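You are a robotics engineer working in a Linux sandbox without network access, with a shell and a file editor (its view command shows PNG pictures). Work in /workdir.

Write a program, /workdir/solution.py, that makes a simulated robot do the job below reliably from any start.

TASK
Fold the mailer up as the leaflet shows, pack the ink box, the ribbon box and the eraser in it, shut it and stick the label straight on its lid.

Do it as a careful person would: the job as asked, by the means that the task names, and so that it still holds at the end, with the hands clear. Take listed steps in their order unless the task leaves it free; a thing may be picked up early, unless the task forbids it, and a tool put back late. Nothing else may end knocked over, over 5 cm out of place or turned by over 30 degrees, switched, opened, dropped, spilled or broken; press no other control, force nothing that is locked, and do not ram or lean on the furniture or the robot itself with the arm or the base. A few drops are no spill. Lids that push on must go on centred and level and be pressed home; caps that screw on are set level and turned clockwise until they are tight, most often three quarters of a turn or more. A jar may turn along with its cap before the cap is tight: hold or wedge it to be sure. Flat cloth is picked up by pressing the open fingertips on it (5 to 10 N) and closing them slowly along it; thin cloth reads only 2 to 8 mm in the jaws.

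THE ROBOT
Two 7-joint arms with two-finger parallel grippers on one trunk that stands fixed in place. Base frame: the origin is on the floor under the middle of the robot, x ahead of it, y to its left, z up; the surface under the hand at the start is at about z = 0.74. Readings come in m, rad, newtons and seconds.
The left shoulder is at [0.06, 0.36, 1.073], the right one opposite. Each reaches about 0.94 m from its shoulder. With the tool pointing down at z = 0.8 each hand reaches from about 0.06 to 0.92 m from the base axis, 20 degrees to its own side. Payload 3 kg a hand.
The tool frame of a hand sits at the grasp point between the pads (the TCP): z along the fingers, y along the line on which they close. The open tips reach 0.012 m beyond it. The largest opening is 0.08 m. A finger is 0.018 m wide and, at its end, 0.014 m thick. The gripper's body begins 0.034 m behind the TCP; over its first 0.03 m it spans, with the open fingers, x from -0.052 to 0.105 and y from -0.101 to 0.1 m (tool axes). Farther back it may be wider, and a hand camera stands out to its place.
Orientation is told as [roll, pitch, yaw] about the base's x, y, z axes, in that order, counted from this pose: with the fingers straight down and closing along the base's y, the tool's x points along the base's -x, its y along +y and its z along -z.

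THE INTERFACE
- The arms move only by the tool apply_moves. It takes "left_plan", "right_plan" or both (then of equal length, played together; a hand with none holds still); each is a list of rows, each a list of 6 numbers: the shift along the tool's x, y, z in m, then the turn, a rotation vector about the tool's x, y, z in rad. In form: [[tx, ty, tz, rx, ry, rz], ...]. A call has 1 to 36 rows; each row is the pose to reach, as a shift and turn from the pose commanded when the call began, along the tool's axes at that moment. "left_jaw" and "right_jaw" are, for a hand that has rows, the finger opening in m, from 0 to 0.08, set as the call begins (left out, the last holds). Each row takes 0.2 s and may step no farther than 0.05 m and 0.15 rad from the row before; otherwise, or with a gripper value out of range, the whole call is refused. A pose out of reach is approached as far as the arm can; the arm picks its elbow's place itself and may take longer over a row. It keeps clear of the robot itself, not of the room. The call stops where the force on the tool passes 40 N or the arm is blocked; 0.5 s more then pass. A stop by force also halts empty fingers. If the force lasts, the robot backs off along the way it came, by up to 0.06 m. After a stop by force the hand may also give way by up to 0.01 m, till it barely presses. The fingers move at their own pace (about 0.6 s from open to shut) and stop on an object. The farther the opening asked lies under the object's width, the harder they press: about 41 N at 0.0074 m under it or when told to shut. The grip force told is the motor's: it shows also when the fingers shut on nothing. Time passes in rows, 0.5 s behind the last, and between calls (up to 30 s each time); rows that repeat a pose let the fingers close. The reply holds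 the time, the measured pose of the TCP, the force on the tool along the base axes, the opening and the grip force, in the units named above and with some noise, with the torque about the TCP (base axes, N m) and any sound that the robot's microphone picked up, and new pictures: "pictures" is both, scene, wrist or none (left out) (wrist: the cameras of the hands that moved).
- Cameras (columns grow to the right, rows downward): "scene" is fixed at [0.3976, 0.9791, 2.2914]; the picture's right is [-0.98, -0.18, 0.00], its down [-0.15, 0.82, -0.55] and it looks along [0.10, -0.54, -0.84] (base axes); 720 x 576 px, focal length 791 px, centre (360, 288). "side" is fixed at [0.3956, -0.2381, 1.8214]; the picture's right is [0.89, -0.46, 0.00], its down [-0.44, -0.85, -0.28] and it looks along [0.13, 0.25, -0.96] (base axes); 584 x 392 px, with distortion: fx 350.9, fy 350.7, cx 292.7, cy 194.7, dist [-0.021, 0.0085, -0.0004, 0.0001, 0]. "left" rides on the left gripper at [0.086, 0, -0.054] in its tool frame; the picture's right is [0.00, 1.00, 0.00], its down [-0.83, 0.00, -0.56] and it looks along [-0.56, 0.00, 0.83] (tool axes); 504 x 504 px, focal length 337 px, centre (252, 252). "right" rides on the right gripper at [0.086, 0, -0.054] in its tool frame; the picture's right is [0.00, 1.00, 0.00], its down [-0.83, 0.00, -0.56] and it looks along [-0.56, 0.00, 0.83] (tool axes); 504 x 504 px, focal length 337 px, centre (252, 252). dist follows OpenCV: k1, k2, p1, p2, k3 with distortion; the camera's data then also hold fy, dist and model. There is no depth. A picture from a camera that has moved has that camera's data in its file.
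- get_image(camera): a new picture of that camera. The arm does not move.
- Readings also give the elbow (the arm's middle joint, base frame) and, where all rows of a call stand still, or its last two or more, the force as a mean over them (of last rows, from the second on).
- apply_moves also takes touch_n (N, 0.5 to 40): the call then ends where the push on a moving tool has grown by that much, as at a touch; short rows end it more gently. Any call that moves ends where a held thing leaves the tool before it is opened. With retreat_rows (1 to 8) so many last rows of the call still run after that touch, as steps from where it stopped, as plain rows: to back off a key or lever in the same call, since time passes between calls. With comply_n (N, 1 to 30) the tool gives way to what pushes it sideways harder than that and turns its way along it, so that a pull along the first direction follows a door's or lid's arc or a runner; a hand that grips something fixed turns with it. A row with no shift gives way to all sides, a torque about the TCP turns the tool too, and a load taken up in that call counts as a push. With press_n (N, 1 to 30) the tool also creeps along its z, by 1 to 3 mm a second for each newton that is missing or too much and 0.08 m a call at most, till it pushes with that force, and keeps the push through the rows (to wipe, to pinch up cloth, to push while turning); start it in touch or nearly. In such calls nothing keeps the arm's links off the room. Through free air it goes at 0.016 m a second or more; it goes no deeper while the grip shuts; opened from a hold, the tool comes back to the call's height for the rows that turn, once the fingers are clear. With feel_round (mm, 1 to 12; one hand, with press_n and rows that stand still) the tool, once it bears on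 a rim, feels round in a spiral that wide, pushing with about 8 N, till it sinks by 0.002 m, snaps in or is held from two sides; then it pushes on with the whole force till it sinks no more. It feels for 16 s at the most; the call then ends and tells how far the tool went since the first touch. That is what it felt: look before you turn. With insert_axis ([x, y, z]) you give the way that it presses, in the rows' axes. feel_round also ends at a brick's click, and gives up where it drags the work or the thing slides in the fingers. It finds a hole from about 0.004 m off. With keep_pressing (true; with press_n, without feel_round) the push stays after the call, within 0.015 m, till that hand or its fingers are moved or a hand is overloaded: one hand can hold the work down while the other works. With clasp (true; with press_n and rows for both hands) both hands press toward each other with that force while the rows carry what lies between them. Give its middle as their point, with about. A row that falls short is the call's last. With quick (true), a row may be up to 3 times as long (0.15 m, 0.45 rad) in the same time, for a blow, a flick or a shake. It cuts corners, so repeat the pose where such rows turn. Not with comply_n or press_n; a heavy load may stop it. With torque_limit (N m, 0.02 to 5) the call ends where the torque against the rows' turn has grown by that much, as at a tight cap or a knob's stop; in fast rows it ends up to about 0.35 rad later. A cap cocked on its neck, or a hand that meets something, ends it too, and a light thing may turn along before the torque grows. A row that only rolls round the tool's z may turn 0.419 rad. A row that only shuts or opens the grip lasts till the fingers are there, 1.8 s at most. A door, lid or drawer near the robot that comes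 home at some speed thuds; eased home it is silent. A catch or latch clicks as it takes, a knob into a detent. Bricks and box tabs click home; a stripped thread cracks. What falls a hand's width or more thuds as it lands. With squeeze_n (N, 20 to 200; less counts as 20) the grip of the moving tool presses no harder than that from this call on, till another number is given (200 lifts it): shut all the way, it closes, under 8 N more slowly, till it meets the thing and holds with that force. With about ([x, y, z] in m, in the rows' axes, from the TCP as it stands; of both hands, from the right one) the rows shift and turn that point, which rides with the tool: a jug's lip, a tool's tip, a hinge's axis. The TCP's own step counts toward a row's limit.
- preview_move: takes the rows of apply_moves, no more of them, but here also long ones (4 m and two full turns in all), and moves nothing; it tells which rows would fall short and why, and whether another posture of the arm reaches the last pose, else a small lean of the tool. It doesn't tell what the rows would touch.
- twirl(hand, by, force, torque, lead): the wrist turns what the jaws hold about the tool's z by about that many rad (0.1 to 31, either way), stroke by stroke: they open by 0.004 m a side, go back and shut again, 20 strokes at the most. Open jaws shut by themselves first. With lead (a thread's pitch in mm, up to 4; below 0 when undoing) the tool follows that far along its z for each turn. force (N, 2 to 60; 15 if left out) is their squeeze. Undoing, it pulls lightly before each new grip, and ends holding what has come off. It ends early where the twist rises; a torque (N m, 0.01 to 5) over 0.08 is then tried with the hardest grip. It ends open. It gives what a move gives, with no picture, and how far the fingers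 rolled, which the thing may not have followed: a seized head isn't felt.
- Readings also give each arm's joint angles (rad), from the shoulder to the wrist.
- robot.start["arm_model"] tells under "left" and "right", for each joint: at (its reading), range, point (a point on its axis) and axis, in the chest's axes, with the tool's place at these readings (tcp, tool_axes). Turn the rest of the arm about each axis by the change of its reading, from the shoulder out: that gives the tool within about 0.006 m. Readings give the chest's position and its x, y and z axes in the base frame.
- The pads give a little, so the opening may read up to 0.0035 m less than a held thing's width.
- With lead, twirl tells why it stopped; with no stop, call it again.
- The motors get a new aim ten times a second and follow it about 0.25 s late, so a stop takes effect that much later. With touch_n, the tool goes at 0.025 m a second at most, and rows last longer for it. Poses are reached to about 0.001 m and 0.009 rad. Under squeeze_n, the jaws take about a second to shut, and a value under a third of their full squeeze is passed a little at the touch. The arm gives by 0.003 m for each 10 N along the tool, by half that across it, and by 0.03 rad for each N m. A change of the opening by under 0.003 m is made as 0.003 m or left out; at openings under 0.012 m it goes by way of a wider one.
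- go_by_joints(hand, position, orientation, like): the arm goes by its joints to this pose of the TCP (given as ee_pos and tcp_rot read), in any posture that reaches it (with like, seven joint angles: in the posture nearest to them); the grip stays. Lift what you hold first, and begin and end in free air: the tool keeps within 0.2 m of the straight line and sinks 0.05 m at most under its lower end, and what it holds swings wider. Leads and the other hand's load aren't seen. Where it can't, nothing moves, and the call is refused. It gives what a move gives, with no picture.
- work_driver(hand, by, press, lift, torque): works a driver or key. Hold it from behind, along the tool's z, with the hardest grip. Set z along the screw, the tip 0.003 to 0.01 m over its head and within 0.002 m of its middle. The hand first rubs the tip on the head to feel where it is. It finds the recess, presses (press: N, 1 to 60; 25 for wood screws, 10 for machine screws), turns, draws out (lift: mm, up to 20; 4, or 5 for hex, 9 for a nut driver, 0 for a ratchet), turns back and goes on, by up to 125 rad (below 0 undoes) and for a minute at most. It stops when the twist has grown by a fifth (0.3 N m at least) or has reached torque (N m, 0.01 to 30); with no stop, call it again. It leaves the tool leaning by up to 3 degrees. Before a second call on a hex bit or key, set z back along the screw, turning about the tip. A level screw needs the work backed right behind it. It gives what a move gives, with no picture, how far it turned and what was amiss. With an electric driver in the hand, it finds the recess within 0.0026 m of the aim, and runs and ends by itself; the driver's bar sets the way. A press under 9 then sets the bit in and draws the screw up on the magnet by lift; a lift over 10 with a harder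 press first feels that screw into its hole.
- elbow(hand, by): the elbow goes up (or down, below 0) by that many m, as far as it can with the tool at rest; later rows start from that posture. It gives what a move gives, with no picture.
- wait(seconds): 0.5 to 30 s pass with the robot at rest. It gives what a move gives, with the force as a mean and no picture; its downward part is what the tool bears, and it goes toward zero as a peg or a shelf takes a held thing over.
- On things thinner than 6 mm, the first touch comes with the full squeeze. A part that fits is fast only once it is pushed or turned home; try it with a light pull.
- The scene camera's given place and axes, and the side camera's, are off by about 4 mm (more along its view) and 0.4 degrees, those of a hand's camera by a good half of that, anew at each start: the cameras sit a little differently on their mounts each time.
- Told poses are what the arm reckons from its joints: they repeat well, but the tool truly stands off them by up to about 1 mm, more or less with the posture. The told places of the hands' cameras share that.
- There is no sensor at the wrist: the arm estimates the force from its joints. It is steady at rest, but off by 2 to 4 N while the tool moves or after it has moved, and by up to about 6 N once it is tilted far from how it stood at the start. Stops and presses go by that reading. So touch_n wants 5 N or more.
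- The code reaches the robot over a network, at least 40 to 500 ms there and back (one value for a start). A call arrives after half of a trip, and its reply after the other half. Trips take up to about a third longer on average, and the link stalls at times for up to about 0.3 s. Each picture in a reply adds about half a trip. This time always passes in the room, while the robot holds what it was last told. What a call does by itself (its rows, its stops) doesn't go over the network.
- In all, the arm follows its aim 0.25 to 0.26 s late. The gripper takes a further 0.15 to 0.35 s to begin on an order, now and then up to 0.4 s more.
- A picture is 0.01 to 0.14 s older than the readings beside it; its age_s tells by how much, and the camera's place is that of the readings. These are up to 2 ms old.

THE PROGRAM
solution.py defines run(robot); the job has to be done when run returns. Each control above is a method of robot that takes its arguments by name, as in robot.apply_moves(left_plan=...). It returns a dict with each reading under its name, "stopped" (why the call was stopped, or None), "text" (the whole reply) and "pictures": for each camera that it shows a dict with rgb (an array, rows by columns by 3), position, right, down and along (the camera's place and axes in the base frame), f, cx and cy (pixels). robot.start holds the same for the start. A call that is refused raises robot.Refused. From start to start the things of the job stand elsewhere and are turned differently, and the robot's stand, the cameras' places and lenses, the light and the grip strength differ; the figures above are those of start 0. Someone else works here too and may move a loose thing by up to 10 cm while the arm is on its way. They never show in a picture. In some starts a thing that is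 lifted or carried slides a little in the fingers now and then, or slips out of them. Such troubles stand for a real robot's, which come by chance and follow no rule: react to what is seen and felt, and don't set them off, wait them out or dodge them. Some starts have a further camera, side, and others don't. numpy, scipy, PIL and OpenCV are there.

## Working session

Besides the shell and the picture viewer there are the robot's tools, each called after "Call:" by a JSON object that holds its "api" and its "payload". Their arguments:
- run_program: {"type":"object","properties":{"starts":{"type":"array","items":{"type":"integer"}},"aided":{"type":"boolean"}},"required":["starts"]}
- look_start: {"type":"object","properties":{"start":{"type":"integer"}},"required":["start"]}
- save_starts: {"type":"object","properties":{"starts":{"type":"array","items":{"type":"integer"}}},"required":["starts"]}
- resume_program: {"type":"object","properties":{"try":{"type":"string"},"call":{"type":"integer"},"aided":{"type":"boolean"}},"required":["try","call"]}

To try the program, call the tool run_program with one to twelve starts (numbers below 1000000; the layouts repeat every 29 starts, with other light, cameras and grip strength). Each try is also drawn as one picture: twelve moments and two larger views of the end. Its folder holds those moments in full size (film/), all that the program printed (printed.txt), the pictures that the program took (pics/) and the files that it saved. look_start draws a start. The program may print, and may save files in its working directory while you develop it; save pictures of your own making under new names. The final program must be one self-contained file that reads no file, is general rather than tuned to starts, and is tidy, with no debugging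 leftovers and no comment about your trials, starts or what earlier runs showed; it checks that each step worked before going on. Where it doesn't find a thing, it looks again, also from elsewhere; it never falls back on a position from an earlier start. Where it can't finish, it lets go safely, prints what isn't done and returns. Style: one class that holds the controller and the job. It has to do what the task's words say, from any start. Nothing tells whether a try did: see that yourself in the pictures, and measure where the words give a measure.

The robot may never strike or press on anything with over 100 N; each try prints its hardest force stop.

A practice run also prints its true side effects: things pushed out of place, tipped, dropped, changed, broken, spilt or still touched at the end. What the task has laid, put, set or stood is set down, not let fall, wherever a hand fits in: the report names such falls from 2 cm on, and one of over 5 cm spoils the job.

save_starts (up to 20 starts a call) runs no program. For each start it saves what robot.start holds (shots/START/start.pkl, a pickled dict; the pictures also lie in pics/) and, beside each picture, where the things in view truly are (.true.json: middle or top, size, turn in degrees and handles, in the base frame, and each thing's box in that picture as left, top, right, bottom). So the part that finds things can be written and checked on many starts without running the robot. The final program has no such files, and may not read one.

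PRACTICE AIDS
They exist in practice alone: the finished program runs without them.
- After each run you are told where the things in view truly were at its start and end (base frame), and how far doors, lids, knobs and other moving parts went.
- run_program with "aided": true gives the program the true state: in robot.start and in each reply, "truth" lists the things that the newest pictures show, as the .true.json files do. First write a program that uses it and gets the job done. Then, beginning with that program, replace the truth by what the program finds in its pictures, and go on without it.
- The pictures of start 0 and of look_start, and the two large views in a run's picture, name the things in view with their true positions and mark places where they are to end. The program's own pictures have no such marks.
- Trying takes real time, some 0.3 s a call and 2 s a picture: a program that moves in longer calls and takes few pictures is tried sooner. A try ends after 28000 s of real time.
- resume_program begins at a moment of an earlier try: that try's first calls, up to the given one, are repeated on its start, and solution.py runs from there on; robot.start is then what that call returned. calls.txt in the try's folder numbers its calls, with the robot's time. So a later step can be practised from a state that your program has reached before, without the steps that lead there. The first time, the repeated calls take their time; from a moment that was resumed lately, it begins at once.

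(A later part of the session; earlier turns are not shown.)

```bash
cd /workdir; cat src/e_fold.py
```

```text
    # ---------------------------------------------------------------- working on the mailer
    # The steps are written for the right hand as the main one; they are mirrored when the left hand leads.

    def lead(self, name):
        self.main, self.other = name, PARTNER[name]

    def placed(self, local):
        """The world pose for one given in the mailer's frame."""
        sign = SIGN[self.main]
        return self.base @ np.diag([sign, 1, 1, 1]) @ local @ np.diag([1, sign, 1, 1])

    def local(self, target):
        sign = SIGN[self.main]
        return np.diag([sign, 1, 1, 1]) @ np.linalg.inv(self.base) @ target @ np.diag([1, sign, 1, 1])

    def tip(self, name):
        return self.local(self.measured(name))[:3, 3]

    def force(self, name):
        force = self.reading.get(name + '_mean force', self.reading[name + '_wrist_force'])
        return self.base[:3, :3].T @ force * (SIGN[self.main], 1, 1)

    def go(self, name, *path, **options):
        """Moves one hand through poses in the mailer's frame."""
        return self.move({name: [self.placed(target) for target in path]}, **options)

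    def approach(self, name, target, height=110, jaw=None):
        self.travel(name, self.placed(target), height, jaw)

    def nudge(self, name, shift, **options):
        return self.go(name, pose(shift) @ self.local(self.aim[name]), **options)

    def lift(self, name, height):
        """Eases off what the hand presses on and goes up."""
        above = raised(self.measured(name), height)
        try:
            self.move({name: [raised(self.measured(name), 3)]}, step=4, rest=0)
        except RuntimeError as trouble:
            print('lifting on after:', trouble)
        self.settle({name: above})

    def feel(self, name, direction, force, first, stiffness, limit):
        """Creeps in a direction until the hand pushes with `force`. Returns the force that the hand then feels."""
        before, gone, step = self.force(name), 0, first
        while gone <= limit:
            self.nudge(name, step * np.array(direction), step=1.5, rest=3)
            gone += step
            felt = self.force(name) - before
            push = -felt @ direction
            if push > 0.8 * force:
                return felt
            step = (force - push) / stiffness if push > 2 else np.clip(force / stiffness, 2, 4)
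        raise RuntimeError('nothing was felt where the card should be')

    def hold_down(self, name, force):
        """Presses the card below the fingertips onto the table and stays."""
        x, y, z = self.feel(name, (0, 0, -1), force, first=8, stiffness=2, limit=25)
        self.nudge(name, (x / 5, y / 5, (z - force) / 2 - np.hypot(x, y) / 4), step=3, rest=2)

    def hold_flap(self, name):
        """Holds the blank down by the flat side flap on the hand's own side."""
        sign = 1 if name == self.main else -1
        self.approach(name, pose([178 * sign, 0, 10], hand(90 - 90 * sign, 12)), jaw=70)
        self.hold_down(name, 21)

    def bite(self, name, at, direction, reach, force):
        """Sets the back of a finger, posed by at(distance from the hinge, height), against the edge of a flat panel.
        Returns the height just over the table and the distance that keeps up the push."""
        self.go(name, *[at(reach - 14, height) for height in (16, 10, 7, 5.5, 4.6, 3.9, 3.2, 2.6, 2, 1.4)], rest=2)
        floor = self.tip(name)[2] - CARD + 0.9
        self.go(name, at(reach - 10, 7), at(reach + 7, 7), at(reach + 7, floor + 2), at(reach + 6, floor + 0.8),
                at(reach + 4, floor + 0.3), step=6, rest=2)
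        floor += np.clip(floor + 0.3 - self.tip(name)[2], -0.8, 0.8)
        self.go(name, at(reach + 3, floor), rest=2)
        self.feel(name, direction, force, first=3, stiffness=3, limit=12)
        return floor, reach - (self.local(self.aim[name]) - at(reach, floor))[:3, 3] @ direction

    def watch(self):
        """Views of the mailer from both sides."""
        for name in sorted(HANDS, key=lambda name: -SIGN[name] * (self.aim[name] - self.base)[1, 3]):
            self.travel(name, self.base @ self.viewpoint((40 * SIGN[name], 40, 30), hand(90 - 90 * SIGN[name]), 340),
                        height=190, jaw=80)
        return self.look()

    def inspect(self, expected, loose=(), rivals=None):
        """Looks at the mailer and measures its place and its `expected` and `loose` hinges. The expected hinges may
        also be folded less, down to flat, or else stand as in one of the `rivals`. Returns the worst shortfall."""
        hinges = [*loose, *expected]
        rivals = rivals or [{hinge: guess} for hinge, angle in expected.items() for guess in np.linspace(0, angle, 8)]
        for attempt in range(3):
            self.angle.update(expected)
            views = self.watch()
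            if attempt:
                self.base = climb(lambda place: self.overlap(views, place, {}), self.base, (20, 8, 3))
            self.fit(views, hinges, windows=(16, 16, 10, 10))
            for rival in rivals:
                doubt = 0.3 * sum(abs(angle - expected[hinge]) for hinge, angle in rival.items())
                if self.overlap(views, self.base, rival) - doubt > self.overlap(views, self.base, {}):
                    self.angle.update(rival)
            agreement = self.fit(views, hinges, windows=(10, 10, 6, 6, 4, 4, 4))
            self.mark('inspect %.2f ' % agreement + ' '.join('%s=%.0f' % (ab(h), self.angle[h]) for h in hinges) + ' |')
            if agreement > 0.6 - 0.1 * attempt:
                return max([angle - self.angle[hinge] for hinge, angle in expected.items()], default=0)
        raise RuntimeError('the mailer does not look as it should')

    def calibrate(self):
        """Finds how the cameras sit on the hands, from views of the flat blank from several sides."""
        views = []
        for name in HANDS:
            self.lead(name)
            self.withdraw(self.other)
            for target, turn in (((0, 40, 0), hand(-165)), ((250, 40, 0), hand(-90, -20))):
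                self.approach(name, self.viewpoint(target, turn, 330), jaw=80)
                views += self.look([name])
        views += self.watch()
        if self.fit(views, calibrate=True, windows=(12, 12, 8, 8, 6, 6, 4, 4, 4, 4)) < 0.5:
            raise RuntimeError('the blank does not look as it should')
        self.mark('calibrated')

    def fold_front(self):
        """Lifts the front wall by its edge and creases it well beyond upright."""
        self.lead('right')

        def edge(distance, height):
            return pose([55, -51.5 - distance, height], hand(0), (0, -16, 0))

        def face(distance, height, lean=0):
            return pose([55, -51.5 - distance, height], hand(-90, lean), (-9, 0, 0))

        self.approach('right', pose([150, -140, 90], hand(0)), jaw=4)
        self.approach('left', pose([-20, 60, 100], hand(90, 25)), jaw=80)
        self.go('left', pose([-20, 21, 13], hand(90, 25)))
        self.hold_down('left', 21)
        floor = 0.8
        if self.angle['front'] < 9:
            self.go('right', edge(63, 30))
            floor, radius = self.bite('right', edge, (0, 1, 0), 56, 8)
            self.go('right', *[edge(*polar(radius, angle) + (0, floor)) for angle in range(4, 37, 4)], rest=0)
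            self.go('right', *[edge(distance, floor + radius * sin(36)) for distance in (56, 70)], step=4)
        self.go('right', face(75, 30), face(62, floor + 2))
        self.go('right', *[face(54 * cos(angle), floor + max(2, 54 * sin(angle) - 9), np.interp(angle, [25, 65], [0, 15]))
                           for angle in range(10, 66, 5)], step=6)
        arc = [face(*polar(np.interp(angle, [70, 100, 140], [46, 38, 28]), angle, 1.5) + (0, 1.5), 20)
               for angle in range(72, 140, 6)]
        self.go('right', *arc, step=10, rest=2)
        self.go('right', *arc[::-2], face(60, 90, 10))
        self.lift('left', 100)

    def raise_back(self):
        """Lifts the lid by the tuck flap's edge until lid and back wall stay off the table."""
        self.lead('right')

        def edge(distance, height):
            return pose([-25, 51.5 + distance, height], hand(-90), (9, 0, 0))

        def about_lid(angle, radius):
            return edge(*polar(radius, angle) + (56.8, floor))

        def beneath(angle, radius, drop):
            return edge(radius * cos(angle), max(3, radius * sin(angle) - drop))

        self.approach('left', pose([-100, 240, 130], hand(-90)), jaw=0)
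        self.go('left', edge(213, 60))
        self.approach('right', pose([22, -15, 100], hand(-90)), jaw=80)
        self.go('right', pose([22, -15, 14], hand(-90)))
        self.hold_down('right', 20)
        if self.angle['lid'] + self.angle['back'] < 5:
            floor, radius = self.bite('left', edge, (0, -1, 0), 206.5, 6)
            radius -= 56.8
            self.go('left', *[about_lid(angle, radius - angle / 40) for angle in (1, 2, 3, *range(4, 37, 2))], rest=0)
            self.go('left', *[about_lid(angle, radius + (36 - angle) / 3) for angle in range(34, 5, -3)], edge(215, 12), step=20)
        self.go('left', edge(213, 6), edge(211, 3), edge(206, 3), step=3)
        self.go('left', *[beneath(angle, np.interp(angle, [15, 30, 55], [205, 206.5, 208]), 17.5)
                          for angle in (5, 6, 8, 10, 12, 14, 16, 18, 21, 24, 27, 30, 35, 40, 45, 50, 55)])
        self.go('left', *[beneath(angle, 210, 22) for angle in range(55, 24, -5)], edge(215, 60))
        self.lift('right', 90)

    def fold_back(self):
        """Swings the lid over the base, which creases the back wall."""
        self.raise_back()

        def finger(distance, height, azimuth=-45):
            return pose([-40, 51.5 + distance, height], hand(azimuth), (9, 14, 0))

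        self.hold_flap('right')
        self.go('left', finger(215, 50, -90), finger(212, 25, -90))
        self.go('left', *[finger(*polar(207, angle) - (0, 32), np.interp(angle, [35, 70], [-90, -45]))
                          for angle in range(18, 81, 5)])
        arc = [finger(*polar(174, angle, 1.5) + (0, 1.5)) for angle in (85, 92, 100, 110, 120, 130, 138, 145, 152, 157)]
        self.go('left', *arc, step=15, rest=2)
        self.go('left', *arc[::-2], finger(*polar(174, 70)), finger(*polar(174, 60)), finger(120, 230))
        self.lift('right', 90)
        self.angle['lid'] = 18

    def crease_front(self):
        """Presses the front wall almost flat on the base, so that it will stand upright by itself."""
        self.lead('right')

        def face(angle):
            distance, height = polar(46, angle, 1.5)
            return pose([-30, -51.5 - distance, 1.5 + height], hand(-90, 20), (-9, 0, 0))

        above = pose([-30, -110, 100], hand(-90, 20))
        self.approach('left', above, height=190, jaw=0)
        self.hold_flap('right')
        self.go('left', *map(face, range(45, 141, 5)), step=10, rest=2)
        for angle in (148, 154, 158, 161, 164, 167):
            self.go('left', face(angle), step=2, rest=2)
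            if self.tip('left')[2] < 22 or np.linalg.norm(self.force('left')) > 30:
                break
        self.go('left', *map(face, range(150, 59, -10)), above)
        self.lift('right', 90)
        self.angle.update({'left front ear': -20, 'right front ear': -20})

    def fold_ears(self, side):
        """Creases both ears of one side inward while the other hand holds the opposite side flap down."""
        self.lead(side)
        sweep = (0, 15, 30, 45, 60, 75, 90, 105, 120, 135, 145)

        def back_ear(angle):
            turn = (rot('x', np.interp(angle, [0, 90], [0, 5])) @ rot('y', np.interp(angle, [15, 60, 90], [30, 10, 0]))
                    @ hand(-min(angle, 90)))
            x, y = polar(np.interp(angle, [0, 90, 145], [24, 27, 28]), angle, 1.5)
            start = max(78, 60 + 40 * cos(self.angle['back']))
            return pose([90 + x, np.interp(angle, [0, 30, 90, 135], [start, 62, 60, 61]) - y,
                         np.interp(angle, [0, 45, 90, 120], [28, 30, 25, 21])], turn, (-9, -25, 0))

        def front_ear(angle):
            azimuth = np.interp(angle, [30, 90], [-135, -90])
            x, y = polar(np.interp(angle, [0, 90, 145], [30, 32, 36]), angle, 1.5 + 9 * abs(sin(angle - azimuth)))
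            return pose([90 + x, y - 54, 20], hand(azimuth), (0, -35, 0))

        self.approach(self.main, pose([200, 90, 200], hand(-20, 10)), height=190, jaw=50)
        self.hold_flap(self.other)
        self.go(self.main, *[pose(shift) @ back_ear(0) for shift in ((70, 0, 60), (40, 0, 8), (15, 0, 2), (0, 0, 0))])
        self.go(self.main, *map(back_ear, sweep), step=8, rest=2)
        self.go(self.main, back_ear(120), pose([10, -10, 10]) @ back_ear(105), pose([90, -5, 90], hand(-90, 8)), step=15)
        self.go(self.main, *[pose(shift) @ front_ear(-15) for shift in ((0, -14, 70), (0, -14, 15), (0, -14, 0))], jaw=70)
        self.go(self.main, *map(front_ear, (-15, *sweep)), step=8, rest=2)
        self.go(self.main, front_ear(120), pose([10, 0, 10]) @ front_ear(90), pose([15, 0, 70]) @ front_ear(90), step=15)
        self.lift(self.other, 90)

    def hold_front(self):
        """The other hand pinches the front wall upright and presses it down."""
        turn = hand(180, 8)
        middle = -51.5 - 25 * cos(self.angle['front'])
        self.approach(self.main, pose([215, -22, 110], hand(-90)), height=190, jaw=4)
        self.approach(self.other, pose([-66, middle, 110], turn), height=190, jaw=70)
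        self.go(self.other, pose([-66, middle, 45], turn), pose([-66, middle, 24], turn))
        self.go(self.other, pose([-66, -51.5, 24], turn), jaw=0, step=3, rest=5)
        if not 0.8 < 1000 * self.reading[self.other + '_opening'] < 6:
            raise RuntimeError('the front wall was not caught')
        self.nudge(self.other, (0, 0, -6), step=2, rest=2)

    def fold_inner(self):
        """Lifts the inner wall by its edge and folds it back onto the outer wall."""
        def edge(distance, height, y=-22):
            return pose([153.7 + distance, y, height], hand(-90), (0, 16, 0))

        self.go(self.main, edge(64, 80), edge(64, 30), jaw=4)
        floor, radius = self.bite(self.main, edge, (-1, 0, 0), 56.3, 8)
        self.go(self.main, *[edge(*polar(radius, angle) + (0, floor)) for angle in range(3, 52, 3)],
                *[edge(*polar(radius + (51 - angle) / 4, angle) + (0, floor)) for angle in range(48, 11, -4)],
                edge(66, 10), edge(62, 3))
        self.go(self.main, *[edge(54 * cos(angle), max(3, floor + 54 * sin(angle) - 9)) for angle in range(10, 71, 5)], step=6)
        self.go(self.main, *[edge(*polar(np.interp(angle, [70, 120], [42, 48]), angle, 3) + (-1.5, 5),
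                                  np.interp(angle, [80, 130], [-22, 0])) for angle in range(76, 173, 6)], rest=2)
        self.go(self.main, *[pose([x, 0, z], hand(-90)) for x, z in ((135, 32), (158, 52), (180, 62), (182, 80))])

    @staticmethod
    def astride(x, z, roll, at=(0, 0, 0), lean=-12):
        """A pose with the jaws across the side wall, rolled outward."""
        return pose([x, -15, z], rot('y', roll) @ hand(-90, lean), at)

    def raise_outer(self):
        """Raises the outer wall by the inner one, pushes it upright, and ends with the palm over its ridge."""
        def pinched(angle):
            roll = np.interp(angle, [10, 70], [0, 14])
            return self.astride(*polar(63.8, angle) + polar(20.5, 90 + roll) + (93.3, 1.5), -roll)

        def pad(x, z, roll, gap=80, lean=-12):
            return self.astride(x, z, roll, (0, -gap / 2, 0), lean)

        upright = polar(49, 88) + (93.3, 1.5)
        self.go(self.main, *[self.astride(160, z, 0) for z in (80, 79, 78, 60, 35, 25, 22)], jaw=40)
        self.go(self.main, self.astride(157, 22, 0), jaw=0, rest=4)
        self.go(self.main, *map(pinched, range(4, 77, 4)))
        self.go(self.main, pad(113, 83, -14, 20), jaw=20, rest=3)
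        self.go(self.main, pad(140, 84, 0, 50), pad(160, 70, 20), pad(160, 40, 35), pad(150, 23, 35), jaw=80, step=12)
        self.go(self.main, *[pad(*polar(49, angle) + (93.3, 1.5), 35) for angle in range(28, 90, 4)])
        self.go(self.main, *[pad(*upright, 35, gap) for gap in (68, 56, 50)], jaw=50, rest=3)
        self.go(self.main, pad(95, 44, 30, 46, -6), pad(95, 30, 26, 46, -6), pad(94, 21, 24, 46, -6), jaw=46, step=5, rest=3)

    def palm(self, *path, **options):
        """Moves the main hand's palm over the ridge; each step is (x, z, roll)."""
        self.go(self.main, *[self.astride(*step, (0, 0, -47), -6) for step in path], step=1.5, turn=2, **options)
        return 'click' in self.reading['text']

    def steady_back(self):
        """The main hand keeps the mailer down while the other one leaves the front wall and pushes the back wall upright."""
        self.palm((92, 66, 24), (91, 62, 23), rest=2)
        self.go(self.other, pose([-66, -51.5, 24], hand(180, 8)), jaw=30, rest=4)
        self.go(self.other, pose([-66, -55, 75], hand(180, 8)), pose([-120, -55, 90], hand(180, 8)))
        self.go(self.other, pose([-230, 0, 130], hand(170, 8)), pose([-230, 140, 130], hand(120, 15)),
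                pose([-85, 160, 85], hand(90, 35)), pose([-85, 115, 46], hand(90, 35)), jaw=80, rest=0)
        self.go(self.other, pose([-85, 62, 46], hand(90, 35)), step=6, rest=2)

    def latch(self, x):
        """With the ridge flipped over at x, draws the inner wall in and presses its tab into the base's slot."""
        for dx, z, gap in ((-4, 61, 24), (-1, 64, 16), (0, 66, 12), (0, 66, 8)):
            self.palm((x + dx, z, 0), jaw=gap, rest=3)
        if not self.holds(self.main, 9):
            raise RuntimeError('the side wall did not fold over the ears')
        clicked = any(self.palm((x, z, 0), rest=3) for z in (60, 57, 55, 53, 51, 49.5))
        self.palm((x, 58, 0), jaw=30, rest=4)
        self.palm((x, 54, 0), rest=2)
        return clicked

    def tip_lid_back(self):
        """The other hand bends the lid backward, out of the wrists' way."""
        def finger(angle):
            y, z = polar(125, 90 - angle, -16)
            return pose([-60, 53 + y, 58 + z], hand(180))

        self.go(self.other, pose([-85, 115, 46], hand(90, 35)), pose([-85, 160, 85], hand(90, 35)),
                pose([-220, 140, 190], hand(130, 15)), pose([-200, -15, 190], hand(180)), pose([-60, -15, 190], hand(180)), jaw=0)
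        self.go(self.other, *map(finger, range(-10, 71, 10)))
        self.go(self.other, *map(finger, range(60, -1, -20)), pose([-160, 0, 190], hand(180)))

    def fold_side(self, side):
        self.lead(side)
        first = side == 'right'
        self.hold_front()
        self.fold_inner()
        self.raise_outer()
        if first:
            self.steady_back()
            self.palm((85, 61.5, 21), (79, 60, 10), (72, 57, 0), (67, 54, 0), (68, 54, 0), rest=2)
            clicked = self.latch(72)
            self.base = self.base @ pose([(self.tip(side)[0] - 90) * SIGN[side], 0, 0])
            self.tip_lid_back()
        else:
            self.palm((92, 66, 24), (91, 61, 22), (87, 60, 10), (84, 57, 0), (82, 54, 0), rest=2)
            clicked = self.latch(90)
            self.let_go(self.other, 40)
        self.lift(side, 80)
        self.mark('click %s' % clicked)
        self.angle.update({'front': 91.5, 'back': 90, 'lid': -28, f'{side} front ear': 90, f'{side} back ear': 90,
                           f'{side} ridge': 88, f'{side} inner': 92})
```

```bash
cd /workdir; cat src/f_finish.py src/f_label.py src/g_job.py
```

```text
    # ---------------------------------------------------------------- packing and shutting

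    def carry(self, name, target):
        """Takes a held item, low over the table where that is free, to the hand's side of the mailer and over its rim."""
        here, sign = self.aim[name], SIGN[name]
        x, y, z = apply(np.linalg.inv(self.base), here[:3, 3])
        beside = self.base @ pose([250 * sign, 0, z], hand(-90))
        path = [here, pose(apply(self.base, (sign * max(sign * x, 250), y, z)), here[:3, :3]), pose(beside[:3, 3], here[:3, :3])]
        way = np.linspace([step[:3, 3] for step in path[:-1]], [step[:3, 3] for step in path[1:]], 12)
        path.append(pose(beside[:3, 3], hand(-sign * (self.twist(name, here) + self.twist(name, beside)) / 2)))
        height = 26 if self.lookup(self.room, way[2:]).min() > 60 else 85
        self.move({name: [raised(step, height) for step in (*path, beside)]}, step=25, rest=0)
        self.move({name: [self.base @ pose([150 * sign, 0, z + 75], hand(-90)), target]}, step=25, rest=2)

    def packed(self, item):
        """Looks into the tray for the item; where it isn't there, looks for it all over the table."""
        name = self.packer(item)
        self.withdraw(PARTNER[name])
        self.travel(name, self.base @ self.viewpoint((0, 10, 0), hand(-90, -20), 310), height=210, jaw=80)
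        views = self.look([name])
        self.fit(views, ['lid'])
        for shift in (0, 90, -90, None):
            found = self.find_item(views, item)
            if found is not None:
                self.items[item] = found
                self.mark('%s at %s %.0f' % (item, (np.linalg.inv(self.base) @ found)[:2, 3].round(), heading(np.linalg.inv(self.base) @ found)))
                return (abs((np.linalg.inv(self.base) @ found)[:2, 3]) < (75, 40)).all()
            if shift is not None:
                views = self.overview(shift)
        raise RuntimeError(f'the {item} was not found')

    def packer(self, item):
        return 'left' if self.items[item][1, 3] > self.base[1, 3] else 'right'

    def pack(self, item):
        """Lays the item on the tray's floor: the boxes at its ends, the eraser between them."""
        self.lead('right')
        name = self.packer(item)
        x, roll, height = {'ink box': (-40, 12, 15), 'ribbon box': (42, -12, 15), 'eraser': (2, 0, 22)}[item]
        self.withdraw(PARTNER[name])
        grip = self.pick(name, item, 7)
        if grip is None:
            raise RuntimeError(f'the {item} was not caught')

        def over(share, rise):
            return pose([share * x, 3, height + rise], hand(-90, 0, roll), (np.linalg.inv(grip)[0, 3], 0, 0))

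        self.carry(name, self.placed(over(0.7, 72)))
        if not self.holds(name, ITEMS[item][1]):
            raise RuntimeError(f'the {item} has slipped out')
        self.go(name, over(0.7, 30), step=15, rest=0)
        self.go(name, over(0.8, 12), over(1, 4), over(1, 0), step=4, touch_n=7)
        self.let_go(name, 8)

    @staticmethod
    def on_lid(x, inside, along, turn, at=(0, 0, 0)):
        """A pose by the upright lid: `inside` in front of it and `along` above its hinge."""
        return pose([x, 52 - inside, 58.3 + along], turn, at)

    def pinch_wing(self, side, behind):
        """Sweeps a wing forward from `behind` the upright lid and pinches it flat against the lid."""
        self.lead(side)

        def back(x, inside):
            return self.on_lid(x, inside, 52, hand(25, 60), (-9, 36, 0))

        def astride(x, inside, azimuth):
            return self.on_lid(x, inside, 52, hand(azimuth, 60), (-9, 0, 0))

        self.approach(side, pose([200, 80, 230], hand(0, 30)), height=230, jaw=44)
        self.go(side, raised(back(118, -behind), 100), back(110, -behind))
        self.go(side, back(108, -3), step=15, rest=0)
        self.go(side, *[back(*polar(np.interp(angle, [0, 60], [28, 37]), angle, 1.5) + (82, 0)) for angle in range(10, 81, 10)],
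                step=10, rest=0)
        self.go(side, self.on_lid(74, 23, 52, hand(25, 60), (-9, 22, 0)), step=5)
        self.go(side, astride(66, 11, 12), jaw=26, step=5, rest=2)
        self.go(side, astride(58, 11, 0), step=5)
        self.go(side, astride(58, 1, 0), jaw=0, rest=4)

    def release_wing(self, side):
        self.lead(side)
        self.nudge(side, (0, 0, 0), jaw=30, rest=4)
        self.go(side, *[self.on_lid(x, 1, along, hand(0, 60), (-9, 0, 0)) for x, along in ((70, 52), (125, 85), (150, 130))], step=15)

    def fold_tuck(self):
        """Sweeps the tuck flap forward, only a little past square: its spring is what will keep the lid shut."""
        def finger(angle):
            return self.on_lid(15, *polar(39, angle, 1.5)[::-1] + (0, 99.7), hand(0), (0, 34, 0))

        def beside(x):
            return self.on_lid(x, -15, 138, hand(0), (0, 34, 0))

        self.go(self.main, pose([170, -40, 200], hand(0)), pose([170, 110, 200], hand(0)), beside(75), beside(15), jaw=40)
        self.go(self.main, *map(finger, range(0, 91, 10)), step=10, rest=0)
        self.go(self.main, self.on_lid(15, 12, 92, hand(0)), self.on_lid(15, 12, 88, hand(0)), step=5, rest=2)
        self.go(self.main, self.on_lid(15, 18, 125, hand(0)), self.on_lid(15, 18, 165, hand(0)))

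    def fold_lid_flaps(self):
        """Creases both wings and the tuck flap. The right palm is the lid's stop until the left hand holds the lid."""
        self.lead('right')
        self.withdraw('left')
        self.approach('right', pose([66, -51.5, 110], hand(0, 8)), height=200, jaw=50)
        self.go('right', pose([66, -51.5, 28], hand(0, 8)))
        self.nudge('right', (0, 0, 0), jaw=0, rest=4)
        self.nudge('right', (0, 0, -4), step=2, rest=2)
        self.pinch_wing('left', 65)
        self.lead('right')
        self.go('right', pose([66, -51.5, 28], hand(0, 8)), jaw=30, rest=4)
        self.go('right', pose([66, -62, 80], hand(0, 8)), pose([120, -70, 110], hand(0, 8)))
        self.fold_tuck()
        self.pinch_wing('right', 15)
        self.release_wing('right')
        self.release_wing('left')
        self.angle['lid'] = -12

    def shut(self):
        """The right hand holds the tray down by its rim. The left jaws straddle lid and tuck flap: the rear finger
        brings the lid forward, the front one bends the flap in behind the front wall, the rear one presses the lid home."""
        self.lead('right')
        gap, hinge = 70, np.array([50, 58.3])

        def on_top(lid, along, roll):
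            return pose([0, *hinge + polar(along, 90 + lid, 1.5)], rot('x', roll) @ hand(180, 8), (0, gap / 2, 0))

        def on_flap(lid, tuck, clear):
            roll = lid + np.degrees(np.arcsin((29 * sin(tuck) - 1.5 * cos(tuck) + 1.5 + clear) / gap)) - 90
            point = hinge + polar(99.7, 90 + lid) + polar(29, 90 + lid + tuck, 1.5)
            return pose([0, *point], rot('x', roll) @ hand(180, 8), (0, -gap / 2, 0))

        first = [on_top(lid, np.interp(lid, [0, 52], [87, 82]), np.interp(lid, [25, 52], [-25, -17]))
                 for lid in np.linspace(min(self.angle['lid'], 45) - 7, 52, 10)]
        self.approach('right', pose([90, -5, 68], hand(0, 40), (-4, 0, 0)), height=150, jaw=56)
        self.hold_down('right', 19)
        self.approach('left', raised(first[0], 60), height=220, jaw=gap)
        self.go('left', *first, step=12)
        self.go('left', *[on_flap(*step) for step in ((52, 57, 0), (53, 70, 1), (55, 85, 1), (56, 100, 1), (58, 109, 0))], step=3)
        for step in ((62, 110, -1), (67, 108, -1), (72, 105, -1), (72, 88, 1)):
            self.go('left', on_flap(*step), step=2, rest=2)
        self.go('left', on_top(50, 40, 0), on_top(62, 72, -3), step=6, rest=0)
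        self.go('left', *[on_top(lid, 72, -3) for lid in (70, 80, 88, 95)], step=2.5, rest=2)
        self.lift('right', 60)
        self.lift('left', 60)
        self.angle.update({'left wing': 90, 'right wing': 90, 'tuck': 90})
    # ---------------------------------------------------------------- the label
    # Its frame has the origin in its middle and y along its length, toward the feeder's roll.

    def label_contrast(self, views, place, depth):
        """How much brighter the label's rim is than its surroundings, were it in this place."""
        sides = [(normal, along * np.array([normal[1], normal[0], 0])) for normal in np.r_[np.eye(3)[:2], -np.eye(3)[:2]]
                 for along in np.linspace(-0.9, 0.9, 16)]
        lines = apply(place, [[(normal + along) * (30, 40, 0) + offset * depth * normal for offset in (-1, -0.5, 0.5, 1)]
                              for normal, along in sides])
        steps = []
        for view in views:
            pixels = self.project(view, lines)
            light = self.sample(view['light'], pixels) / view['level']
            steps.append(light @ (0.5, 0.5, -0.5, -0.5) * self.sample(view['clear'], pixels).all(1))
        return np.mean(steps)

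    def fit_label(self, views, place):
        """The label's frame near `place` and in its plane, or None if there is no label."""
        for depth in (12, 6, 3, 1.5):
            place = climb(lambda guess: self.label_contrast(views, guess, depth), place, (depth / 3, depth / 8))
        self.mark('label contrast %.2f' % self.label_contrast(views, place, 3))
        return place if self.label_contrast(views, place, 3) > 0.3 else None

    def spot_label(self, views):
        """Where something looks most like the white label between the dark cheeks of a feeder that faces the robot."""
        pixels = [self.project(view, GRID + (0, 0, FEEDER)) for view in views]
        seen = sum(self.sample(view['clear'], at) for view, at in zip(views, pixels))
        shade = sum(self.sample(np.clip(2 * np.log(view['light'] / view['level']), -1, 1) * view['clear'], at)
                    for view, at in zip(views, pixels))
        shade = (shade / np.maximum(seen, 1)).astype(np.float32)
        best, found, middle = -np.inf, None, 22
        for yaw in range(-160, -19, 7):
            template = np.zeros((2 * middle + 1,) * 2)
            for weight, across, along in ((1, (-26, 26), (-36, 36)), (0.4, (-28, 28), (54, 76)), (-0.4, (-30, 30), (-56, -47)),
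                                          (-0.5, (36, 43), (-5, 45)), (-0.5, (-43, -36), (-5, 45))):
                part = np.zeros_like(template)
                self.paint(part, self.cells(apply(flat(*GRID[middle, middle, :2], yaw), corners(across, along, [0]))))
                template += weight * part / part.sum()
            score = cv2.filter2D(shade, -1, template, borderType=cv2.BORDER_CONSTANT)
            if score.max() > best:
                best, found = score.max(), raised(flat(*GRID.reshape(-1, 3)[score.argmax(), :2], yaw), FEEDER)
        self.mark('label spot %.2f' % best)
        return found

    def find_label(self):
        """Finds the label on its feeder from close by; looks over the table again if it isn't there."""
        for shift in (None, 0, -90, 90):
            if shift is not None:
                self.label = self.spot_label(self.overview(shift))
            self.withdraw('left')
            self.travel('right', self.viewpoint(self.label[:3, 3], hand(180, -20), 250), height=200, jaw=80)
            found = self.fit_label(self.look(['right']), self.label)
            if found is not None:
                self.label = found
                return
        raise RuntimeError('the label was not found')

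    def reach(self, name, *path, **options):
        """Follows the path through free air; goes by the joints where the wrist can't follow."""
        try:
            self.move({name: list(path)}, **options)
        except RuntimeError as trouble:
            if 'out of reach' not in str(trouble):
                raise
            self.swing(name, path[-1])

    def peel_label(self):
        """Slips the slanted jaws over the label's free end, pinches it and peels it off upward."""
        def tips(y, z):
            for slant in range(45, 0, -1):
                target = self.label @ pose([0, y, z - FEEDER], hand(0, 0, -slant))
                if np.linalg.norm(apply(target, (0, 0, -WRIST)) - SHOULDER['right']) > 182:
                    break
            return target

        self.find_label()
        self.travel('right', self.label @ pose([0, -45, 150 - FEEDER], hand(0)), height=150, jaw=20)
        self.reach('right', tips(-50, 130), turn=5)
        self.settle({'right': tips(-54, 80)})
        self.move({'right': [tips(-50, 59), tips(-27, 59), tips(-25, 63), tips(-26, 68)]}, step=6, rest=2)
        self.move({'right': [self.aim['right']]}, jaw=0, rest=5)
        self.mark('pinched')
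        self.move({'right': [tips(-31, 74), tips(-42, 92), tips(-52, 120), tips(-52, 160)]}, step=6)
        self.mark('peeled')

    def label_held(self):
        """Brings the right hand over the lid, where the left camera sees whether and how it holds the label."""
        self.lead('right')
        self.reach('right', self.placed(pose([20, -20, 165], hand(0, 0, -45))), turn=5)
        self.settle({'right': self.placed(pose([20, -10, 130], hand(0, 0, -45)))})
        self.approach('left', self.viewpoint((20, 10, 110), hand(90, 10), 250), height=230, jaw=80)
        held = self.fit_label(self.look(['left']), self.aim['right'] @ pose([0, 0, 28], rot('x', 90)))
        if held is not None:
            self.label = held
        return held is not None

    def lay_label(self):
        """Sets the label's far edge on the lid, lays the rest down and lets go while the left hand holds it on."""
        grip = np.linalg.inv(self.label) @ self.aim['right']
        free = 40 - grip[1, 3]
        self.mark('held %s %.1f' % (grip[:2, 3].round(1), heading(grip)))

        def tips(angle, slack):
            y, z = polar(free - slack, 180 - angle)
            return pose([20, 40 + y, 59.5 + z], rot('x', -45), (0, grip[1, 3], 0)) @ grip

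        self.go('left', pose([20, 75, 130], hand(90, 35)), jaw=20)
        self.go('right', raised(tips(45, 0), 8), tips(45, 0), tips(36, 0.5), tips(26, 1), tips(16, 1.5), tips(11, 2), step=4, rest=2)
        self.mark('laid')
        self.go('left', pose([20, 50, 85], hand(90, 35)), pose([20, 27, 70], hand(90, 35)), step=15, rest=2)
        self.hold_down('left', 9)
        self.nudge('right', (0, 0, 2), jaw=6, rest=4)
        self.go('right', *[pose([0, *shift]) @ self.local(self.aim['right']) for shift in ((-6, 4), (-14, 7), (-24, 11), (-48, 30))], step=6)
        self.mark('released')
        self.lift('left', 60)
        self.reach('right', self.placed(pose([230, -50, 190], hand(0))), turn=5)
        self.straighten('right')

    def rub_label(self):
        """Dabs the label on from the lid's hinge toward its front, which also presses the lid home."""
        self.lead('left')

        def finger(y, z):
            return pose([-20, y, z], hand(-90))

        self.approach('left', finger(12, 68), jaw=0)
        self.hold_down('left', 10)
        depth = self.local(self.aim['left'])[2, 3]
        self.go('left', finger(12, 70), step=4)
        for y in range(28, -34, -12):
            pressed = finger(y, depth + (y - 12) / 18)
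            self.go('left', finger(y, 70), *[raised(pressed, rise) for rise in (11, 8, 7, 6, 5, 4, 3, 1.5, 0)], rest=2)
            self.go('left', finger(y, 60), finger(y, 64), finger(y, 70))

    def labelled(self):
        """Whether the lid is shut and the label lies straight on it."""
        if self.inspect({'lid': 90}) > 8:
            return False
        self.withdraw('right')
        self.travel('left', self.base @ self.viewpoint((20, 0, 60), hand(180, -20), 250), jaw=80)
        found = self.fit_label(self.look(['left']), self.base @ pose([20, 0, 59.5]))
        if found is None:
            return False
        found = np.linalg.inv(self.base) @ found
        self.mark('label at %s %.1f' % (found[:2, 3].round(1), heading(found)))
        return abs(heading(found)) < 5 and (abs(found[:2, 3]) < (50, 10)).all()

    # ---------------------------------------------------------------- the job

    def ensure(self, step, check, tries=4):
        """Does a step, and does it again until the check finds that it has worked."""
        for _ in range(tries):
            try:
                step()
            except RuntimeError as trouble:
                self.recover(trouble)
            if check():
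                return
        raise RuntimeError('the step did not work')

    def prepare(self):
        self.make_room()
        self.calibrate()

    def raise_walls(self):
        flaps = ['lid', 'tuck']
        self.ensure(self.fold_front, lambda: self.inspect({'front': 68}) < 20)
        self.ensure(self.fold_back, lambda: self.inspect({'back': 60}, ['front', *flaps]) < 15)
        self.ensure(self.crease_front, lambda: self.inspect({'front': 86}, ['back', *flaps, 'left front ear', 'right front ear']) < 7)

    def turn_ears_in(self):
        for side in HANDS:
            ears = {f'{side} front ear': 75, f'{side} back ear': 75}
            self.ensure(lambda: self.fold_ears(side), lambda: self.inspect(ears, ['front', 'back', 'lid', 'tuck']) < 14)

    def roll_sides(self):
        for side in ('right', 'left'):
            self.ensure(lambda: self.fold_side(side), lambda: self.inspect({f'{side} outer': 90}, ['lid', 'tuck']) < 8, tries=1)

    def pack_items(self):
        for item in ITEMS:
            self.ensure(lambda: self.pack(item), lambda: self.packed(item))
        self.inspect({}, ['lid', 'tuck'])

    def shut_lid(self):
        self.ensure(self.fold_lid_flaps, lambda: self.inspect({'left wing': 95, 'right wing': 95, 'tuck': 54}, ['lid']) < 12)
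        self.ensure(self.shut, lambda: self.inspect({'lid': 90}) < 10)

    def stick_label(self):
        self.ensure(self.peel_label, self.label_held)
        self.lay_label()
        self.ensure(self.rub_label, self.labelled, tries=2)

    def work(self):
        """Does the whole job, or as much of it as can be done."""
        steps = [self.prepare, self.raise_walls, self.turn_ears_in, self.roll_sides, self.pack_items, self.shut_lid,
                 self.stick_label]
        try:
            while steps:
                steps[0]()
                steps.pop(0)
            for name in HANDS:
                self.withdraw(name)
        except (RuntimeError, self.robot.Refused) as trouble:
            self.recover(trouble)
        print('not done: ' + ', '.join(step.__name__.replace('_', ' ') for step in steps) if steps else 'done')


def run(robot):
    MailerJob(robot).work()
```

```bash
cd /workdir; cat dev/mk.sh dev/stub.py dev/probe.py dev/lg.sh dev/lc.sh dev/ed.py | head -220; ls dev
```

```text
#!/bin/bash
# usage: mk.sh 'python body of run(robot)'
cd /workdir; (cat src/*.py | sed '/^def run(robot)/,$d'; cat dev/stub.py dev/probe.py; echo "def run(robot):"; echo "$1" | sed 's/^/    /') > solution.py; python3 -m pyflakes solution.py 2>/dev/null; python3 -m py_compile solution.py


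# ======================= dev stub
import os, pickle, time, sys, traceback
SH={'mailer front wall':'front','mailer back wall':'back','mailer lid':'lid','mailer tuck flap':'tuck'}
for s_ in HANDS:
    for a_,b_ in(('front ear','front ear'),('back ear','back ear'),('outer wall','outer'),('wall top','ridge'),('inner wall','inner'),('lid wing','wing')): SH[f'mailer {s_} {a_}']=f'{s_} {b_}'
def ab(n): return n if ' ' not in n else n[0].upper()+''.join(w[0] for w in n.split()[1:])
class Spy:
    def __init__(s,r):
        s.r=r; s.start=r.start; s.Refused=r.Refused; s.n=0; s.T={}; s.now={}; s.job=None; s.f=open('log.txt','w'); s.up(r.start)
    def up(s,r):
        if 'truth' in r:
            s.now={t['name']:t for t in r['truth']}; s.moved=''
            for n in('mailer','label feeder',*ITEMS):
                if n in s.now and n in s.T:
                    d=1e3*(np.array(s.now[n]['centre'])-s.T[n]['centre'])
                    if np.linalg.norm(d)>(3 if n=='label feeder' else 14): s.moved+=f" MOVED {n} {d.round()} {wrap(s.now[n]['yaw']-s.T[n]['yaw']):.0f}"
            s.T.update(s.now)
    def line(s,r,names=HANDS):
        j=s.job; o=''
        if 'left_ee_pos' not in r: return o
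        B=np.eye(4) if j.base is None else np.linalg.inv(j.base)
        for h in names:
            R=Rotation.from_euler('xyz',r[h+'_tcp_rot']).as_matrix()@hand(180); p=apply(B,1e3*np.array(r[h+'_ee_pos'])+R[:,2]*TIP); F=B[:3,:3]@r.get(h+'_mean force',r[h+'_wrist_force'])
            o+=f" {h[0].upper()}({p[0]:.1f},{p[1]:.1f},{p[2]:.1f}) F({F[0]:.0f},{F[1]:.0f},{F[2]:.0f}) o{r[h+'_opening']*1e3:.1f} q{r[h+'_joint angles'][2]:.1f},{r[h+'_joint angles'][4]:.1f},{r[h+'_joint angles'][5]:.1f}"
        m=s.now.get('mailer')
        if m and j.base is not None:
            p=apply(B,1e3*np.array(m['centre'])); o+=f" M({p[0]:.0f},{p[1]:.0f},{p[2]:.0f} y{wrap(m['yaw']-heading(j.base)):.0f} t{m['tilt']})"
        t=s.now.get('label')
        if t and s.lab and j.label is not None:
            F=np.linalg.inv(j.label) if np.linalg.norm(1e3*np.array(t['centre'])-j.label[:3,3])<100 else B; p=apply(F,1e3*np.array(t['centre'])); o+=f" LAB({p[0]:.0f},{p[1]:.0f},{p[2]:.0f} y{wrap(t['yaw']+heading(F)):.0f} t{t['tilt']})"
        o+=' '+' '.join(f"{ab(SH[n])}={t['now']:.0f}" for n,t in sorted(s.now.items(),key=lambda x:SH.get(x[0],'')) if n in SH and abs(t['now'])>.7)
        o+=getattr(s,'moved','')
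        if r.get('stopped'): o+=' STOP '+r['stopped'][:110]
        for l in r['text'].split('\n'):
            if any(w in l for w in('heard','short','leant','out of reach')): o+=' | '+l[:160]
        return o
    check=told=lab=False
    def margin(s,a):
        hs=[h for h in HANDS if h+'_plan' in a]; j=s.job
        if len(hs)!=1: return ''
        h=hs[0]; rows=np.array(a[h+'_plan']); A=j.aim[h]; d=apply(j.aim[PARTNER[h]],(0,0,-100))-apply(A,rows[-1,:3]*1000+(0,0,-100)); d[2]=0
        if np.linalg.norm(d)>420 or abs(rows[:,:3]).max()<.008: return ''
        d=A[:3,:3].T@d/np.linalg.norm(d); o=''
        for m in(24,12):
            t=s.r.preview_move(**{h+'_plan':(rows+[*d*m/1000,0,0,0]).tolist()})['text']; s.n+=1
            if 'short by' not in t: break
            o=f' MARGIN<{m} '+re.search(r'row \d+: [^;]*',t).group(0)[:50]+f'/{len(rows)}'
        return o
    def __getattr__(s,k):
        fn=getattr(s.r,k)
        def call(**a):
            mg=s.margin(a) if k=='apply_moves' and s.check else ''
            r=fn(**a); s.n+=1; s.up(r); names=[h for h in HANDS if h+'_plan' in a or a.get('hand')==h]
            if k=='go_by_joints' and not s.told: s.told=True; s.f.write(r['text'][:300].replace('\n',' / ')+' ... '+r['text'][-200:].replace('\n',' / ')+'\n')
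            fr=[f.name for f in traceback.extract_stack() if f.filename==__file__ or f.filename.endswith('solution.py')]
            fr=[f for f in fr if f not in('run','call','move','go','wrapped','<module>','ensure','<lambda>','work')]
            s.f.write(f"[{s.n}] {r.get('clock',0):.0f}s {'.'.join(fr[-2:])}{s.line(r,names)}{mg}\n"); s.f.flush(); return r
        return call
def dev(robot,stages,resume=None,check=False):
    spy=Spy(robot); spy.check=check; j=MailerJob(spy); spy.job=j
    if resume:
        import glob
        S=pickle.load(open(glob.glob('/workdir/runs/%s/state_%d.pkl'%resume)[0],'rb')); j.__dict__.update(S); spy.n=resume[1]
    mf=open('marks.txt','w')
    sv=j.overview
    def overview(*a):
        V=sv(*a); pickle.dump(([{k:v for k,v in w.items() if k in('hand','told','f','cx','cy')} for w in V],spy.T),open('views_%d.pkl'%spy.n,'wb')); return V
    dv=j.develop
    def develop(name,pic):
        pickle.dump((name,pic,{k:v for k,v in j.reading.items() if k!='pictures'},{k:v for k,v in j.__dict__.items() if k in('base','angle','mount','grey','brown','items')},spy.now),open('look_%03d_%s.pkl'%(spy.n,name),'wb')); return dv(name,pic)
    j.develop=develop
    def mark(tag):
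        pickle.dump({k:v for k,v in j.__dict__.items() if k not in('robot','reading') and not callable(v)},open('state_%d.pkl'%spy.n,'wb'))
        print(f'[{spy.n}] {j.reading["clock"]:.0f}s',tag,spy.line(j.reading,()),flush=True,file=mf)
    fl=j.find_label
    def find_label(): spy.lab=True; fl()
    j.find_label=find_label
    en=j.ensure
    def ensure(*a,**k): en(*a,**k); mark('ok')
    j.ensure=ensure
    j.mark=mark; j.spy=lambda: spy
    for st in stages:
        try: (st(j) if callable(st) else eval('j.'+st))
        except RuntimeError as e: print('FAILED',st,e); mark('fail'); break
        mark(st if isinstance(st,str) else st.__name__)
ALL=['prepare()','raise_walls()','turn_ears_in()','roll_sides()','pack_items()','shut_lid()','stick_label()']
#!/bin/bash
# usage: lg.sh run_glob from to
f=$(ls -d /workdir/runs/$1* | head -1)/log.txt
awk -F'[][]' -v a=${2:-0} -v b=${3:-9999} '$2>=a && $2<=b' $f | sed -E 's/ q[-0-9.,]+//g; s/dev\.//; s/^\[([0-9]+)\] [0-9]+s/\1/; s/ y-?0 t0\)/)/; s/ [LR][bf]e=7[4-8]//g; s/the arm would meet the other arm/arm/; s/stopped in //; s/the force on the tool passed its limit//' | cut -c1-${4:-160}
#!/bin/bash
# compact log without latched-wall angles
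/workdir/dev/lg.sh $1 $2 $3 400 | sed -E 's/ (back|front|[LR](be|fe|i|o|r))=(8[6-9]|9[0-2])//g' | grep -v -E ' (watch|overview)\.' | cut -c1-${4:-150}
def sub(f,a,b,n=1):
    f='/workdir/src/'+{'a':'a_head','b':'b_motion','c':'c_vision','d':'d_table','e':'e_fold','f':'f_finish','l':'f_label','g':'g_job'}[f]+'.py'
    s=open(f).read(); assert s.count(a)>=1,(f,a); s=s.replace(a,b) if n==0 else s.replace(a,b,n); open(f,'w').write(s)
def redef(f,name,new):
    "replaces a whole method"
    import re
    f='/workdir/src/'+{'a':'a_head','b':'b_motion','c':'c_vision','d':'d_table','e':'e_fold','f':'f_finish','l':'f_label','g':'g_job'}[f]+'.py'
    s=open(f).read(); m=re.search(r'(    @staticmethod\n)?    def %s\(.*?(?=\n    @static|\n    def |\n    # ---|\n\n\ndef |\Z)'%name,s,re.S); assert m,name
    s=s[:m.start()]+(new.strip('\n')+'\n' if new else '')+s[m.end()+(0 if new else 1):]; open(f,'w').write(s)
__pycache__
cols.py
ed.py
fk.py
last.sh
layouts.py
lc.sh
lg.sh
lib.py
mk.sh
model.py
mont.py
probe.py
rect.py
steps.py
stub.py
tops.py
vt.py
```

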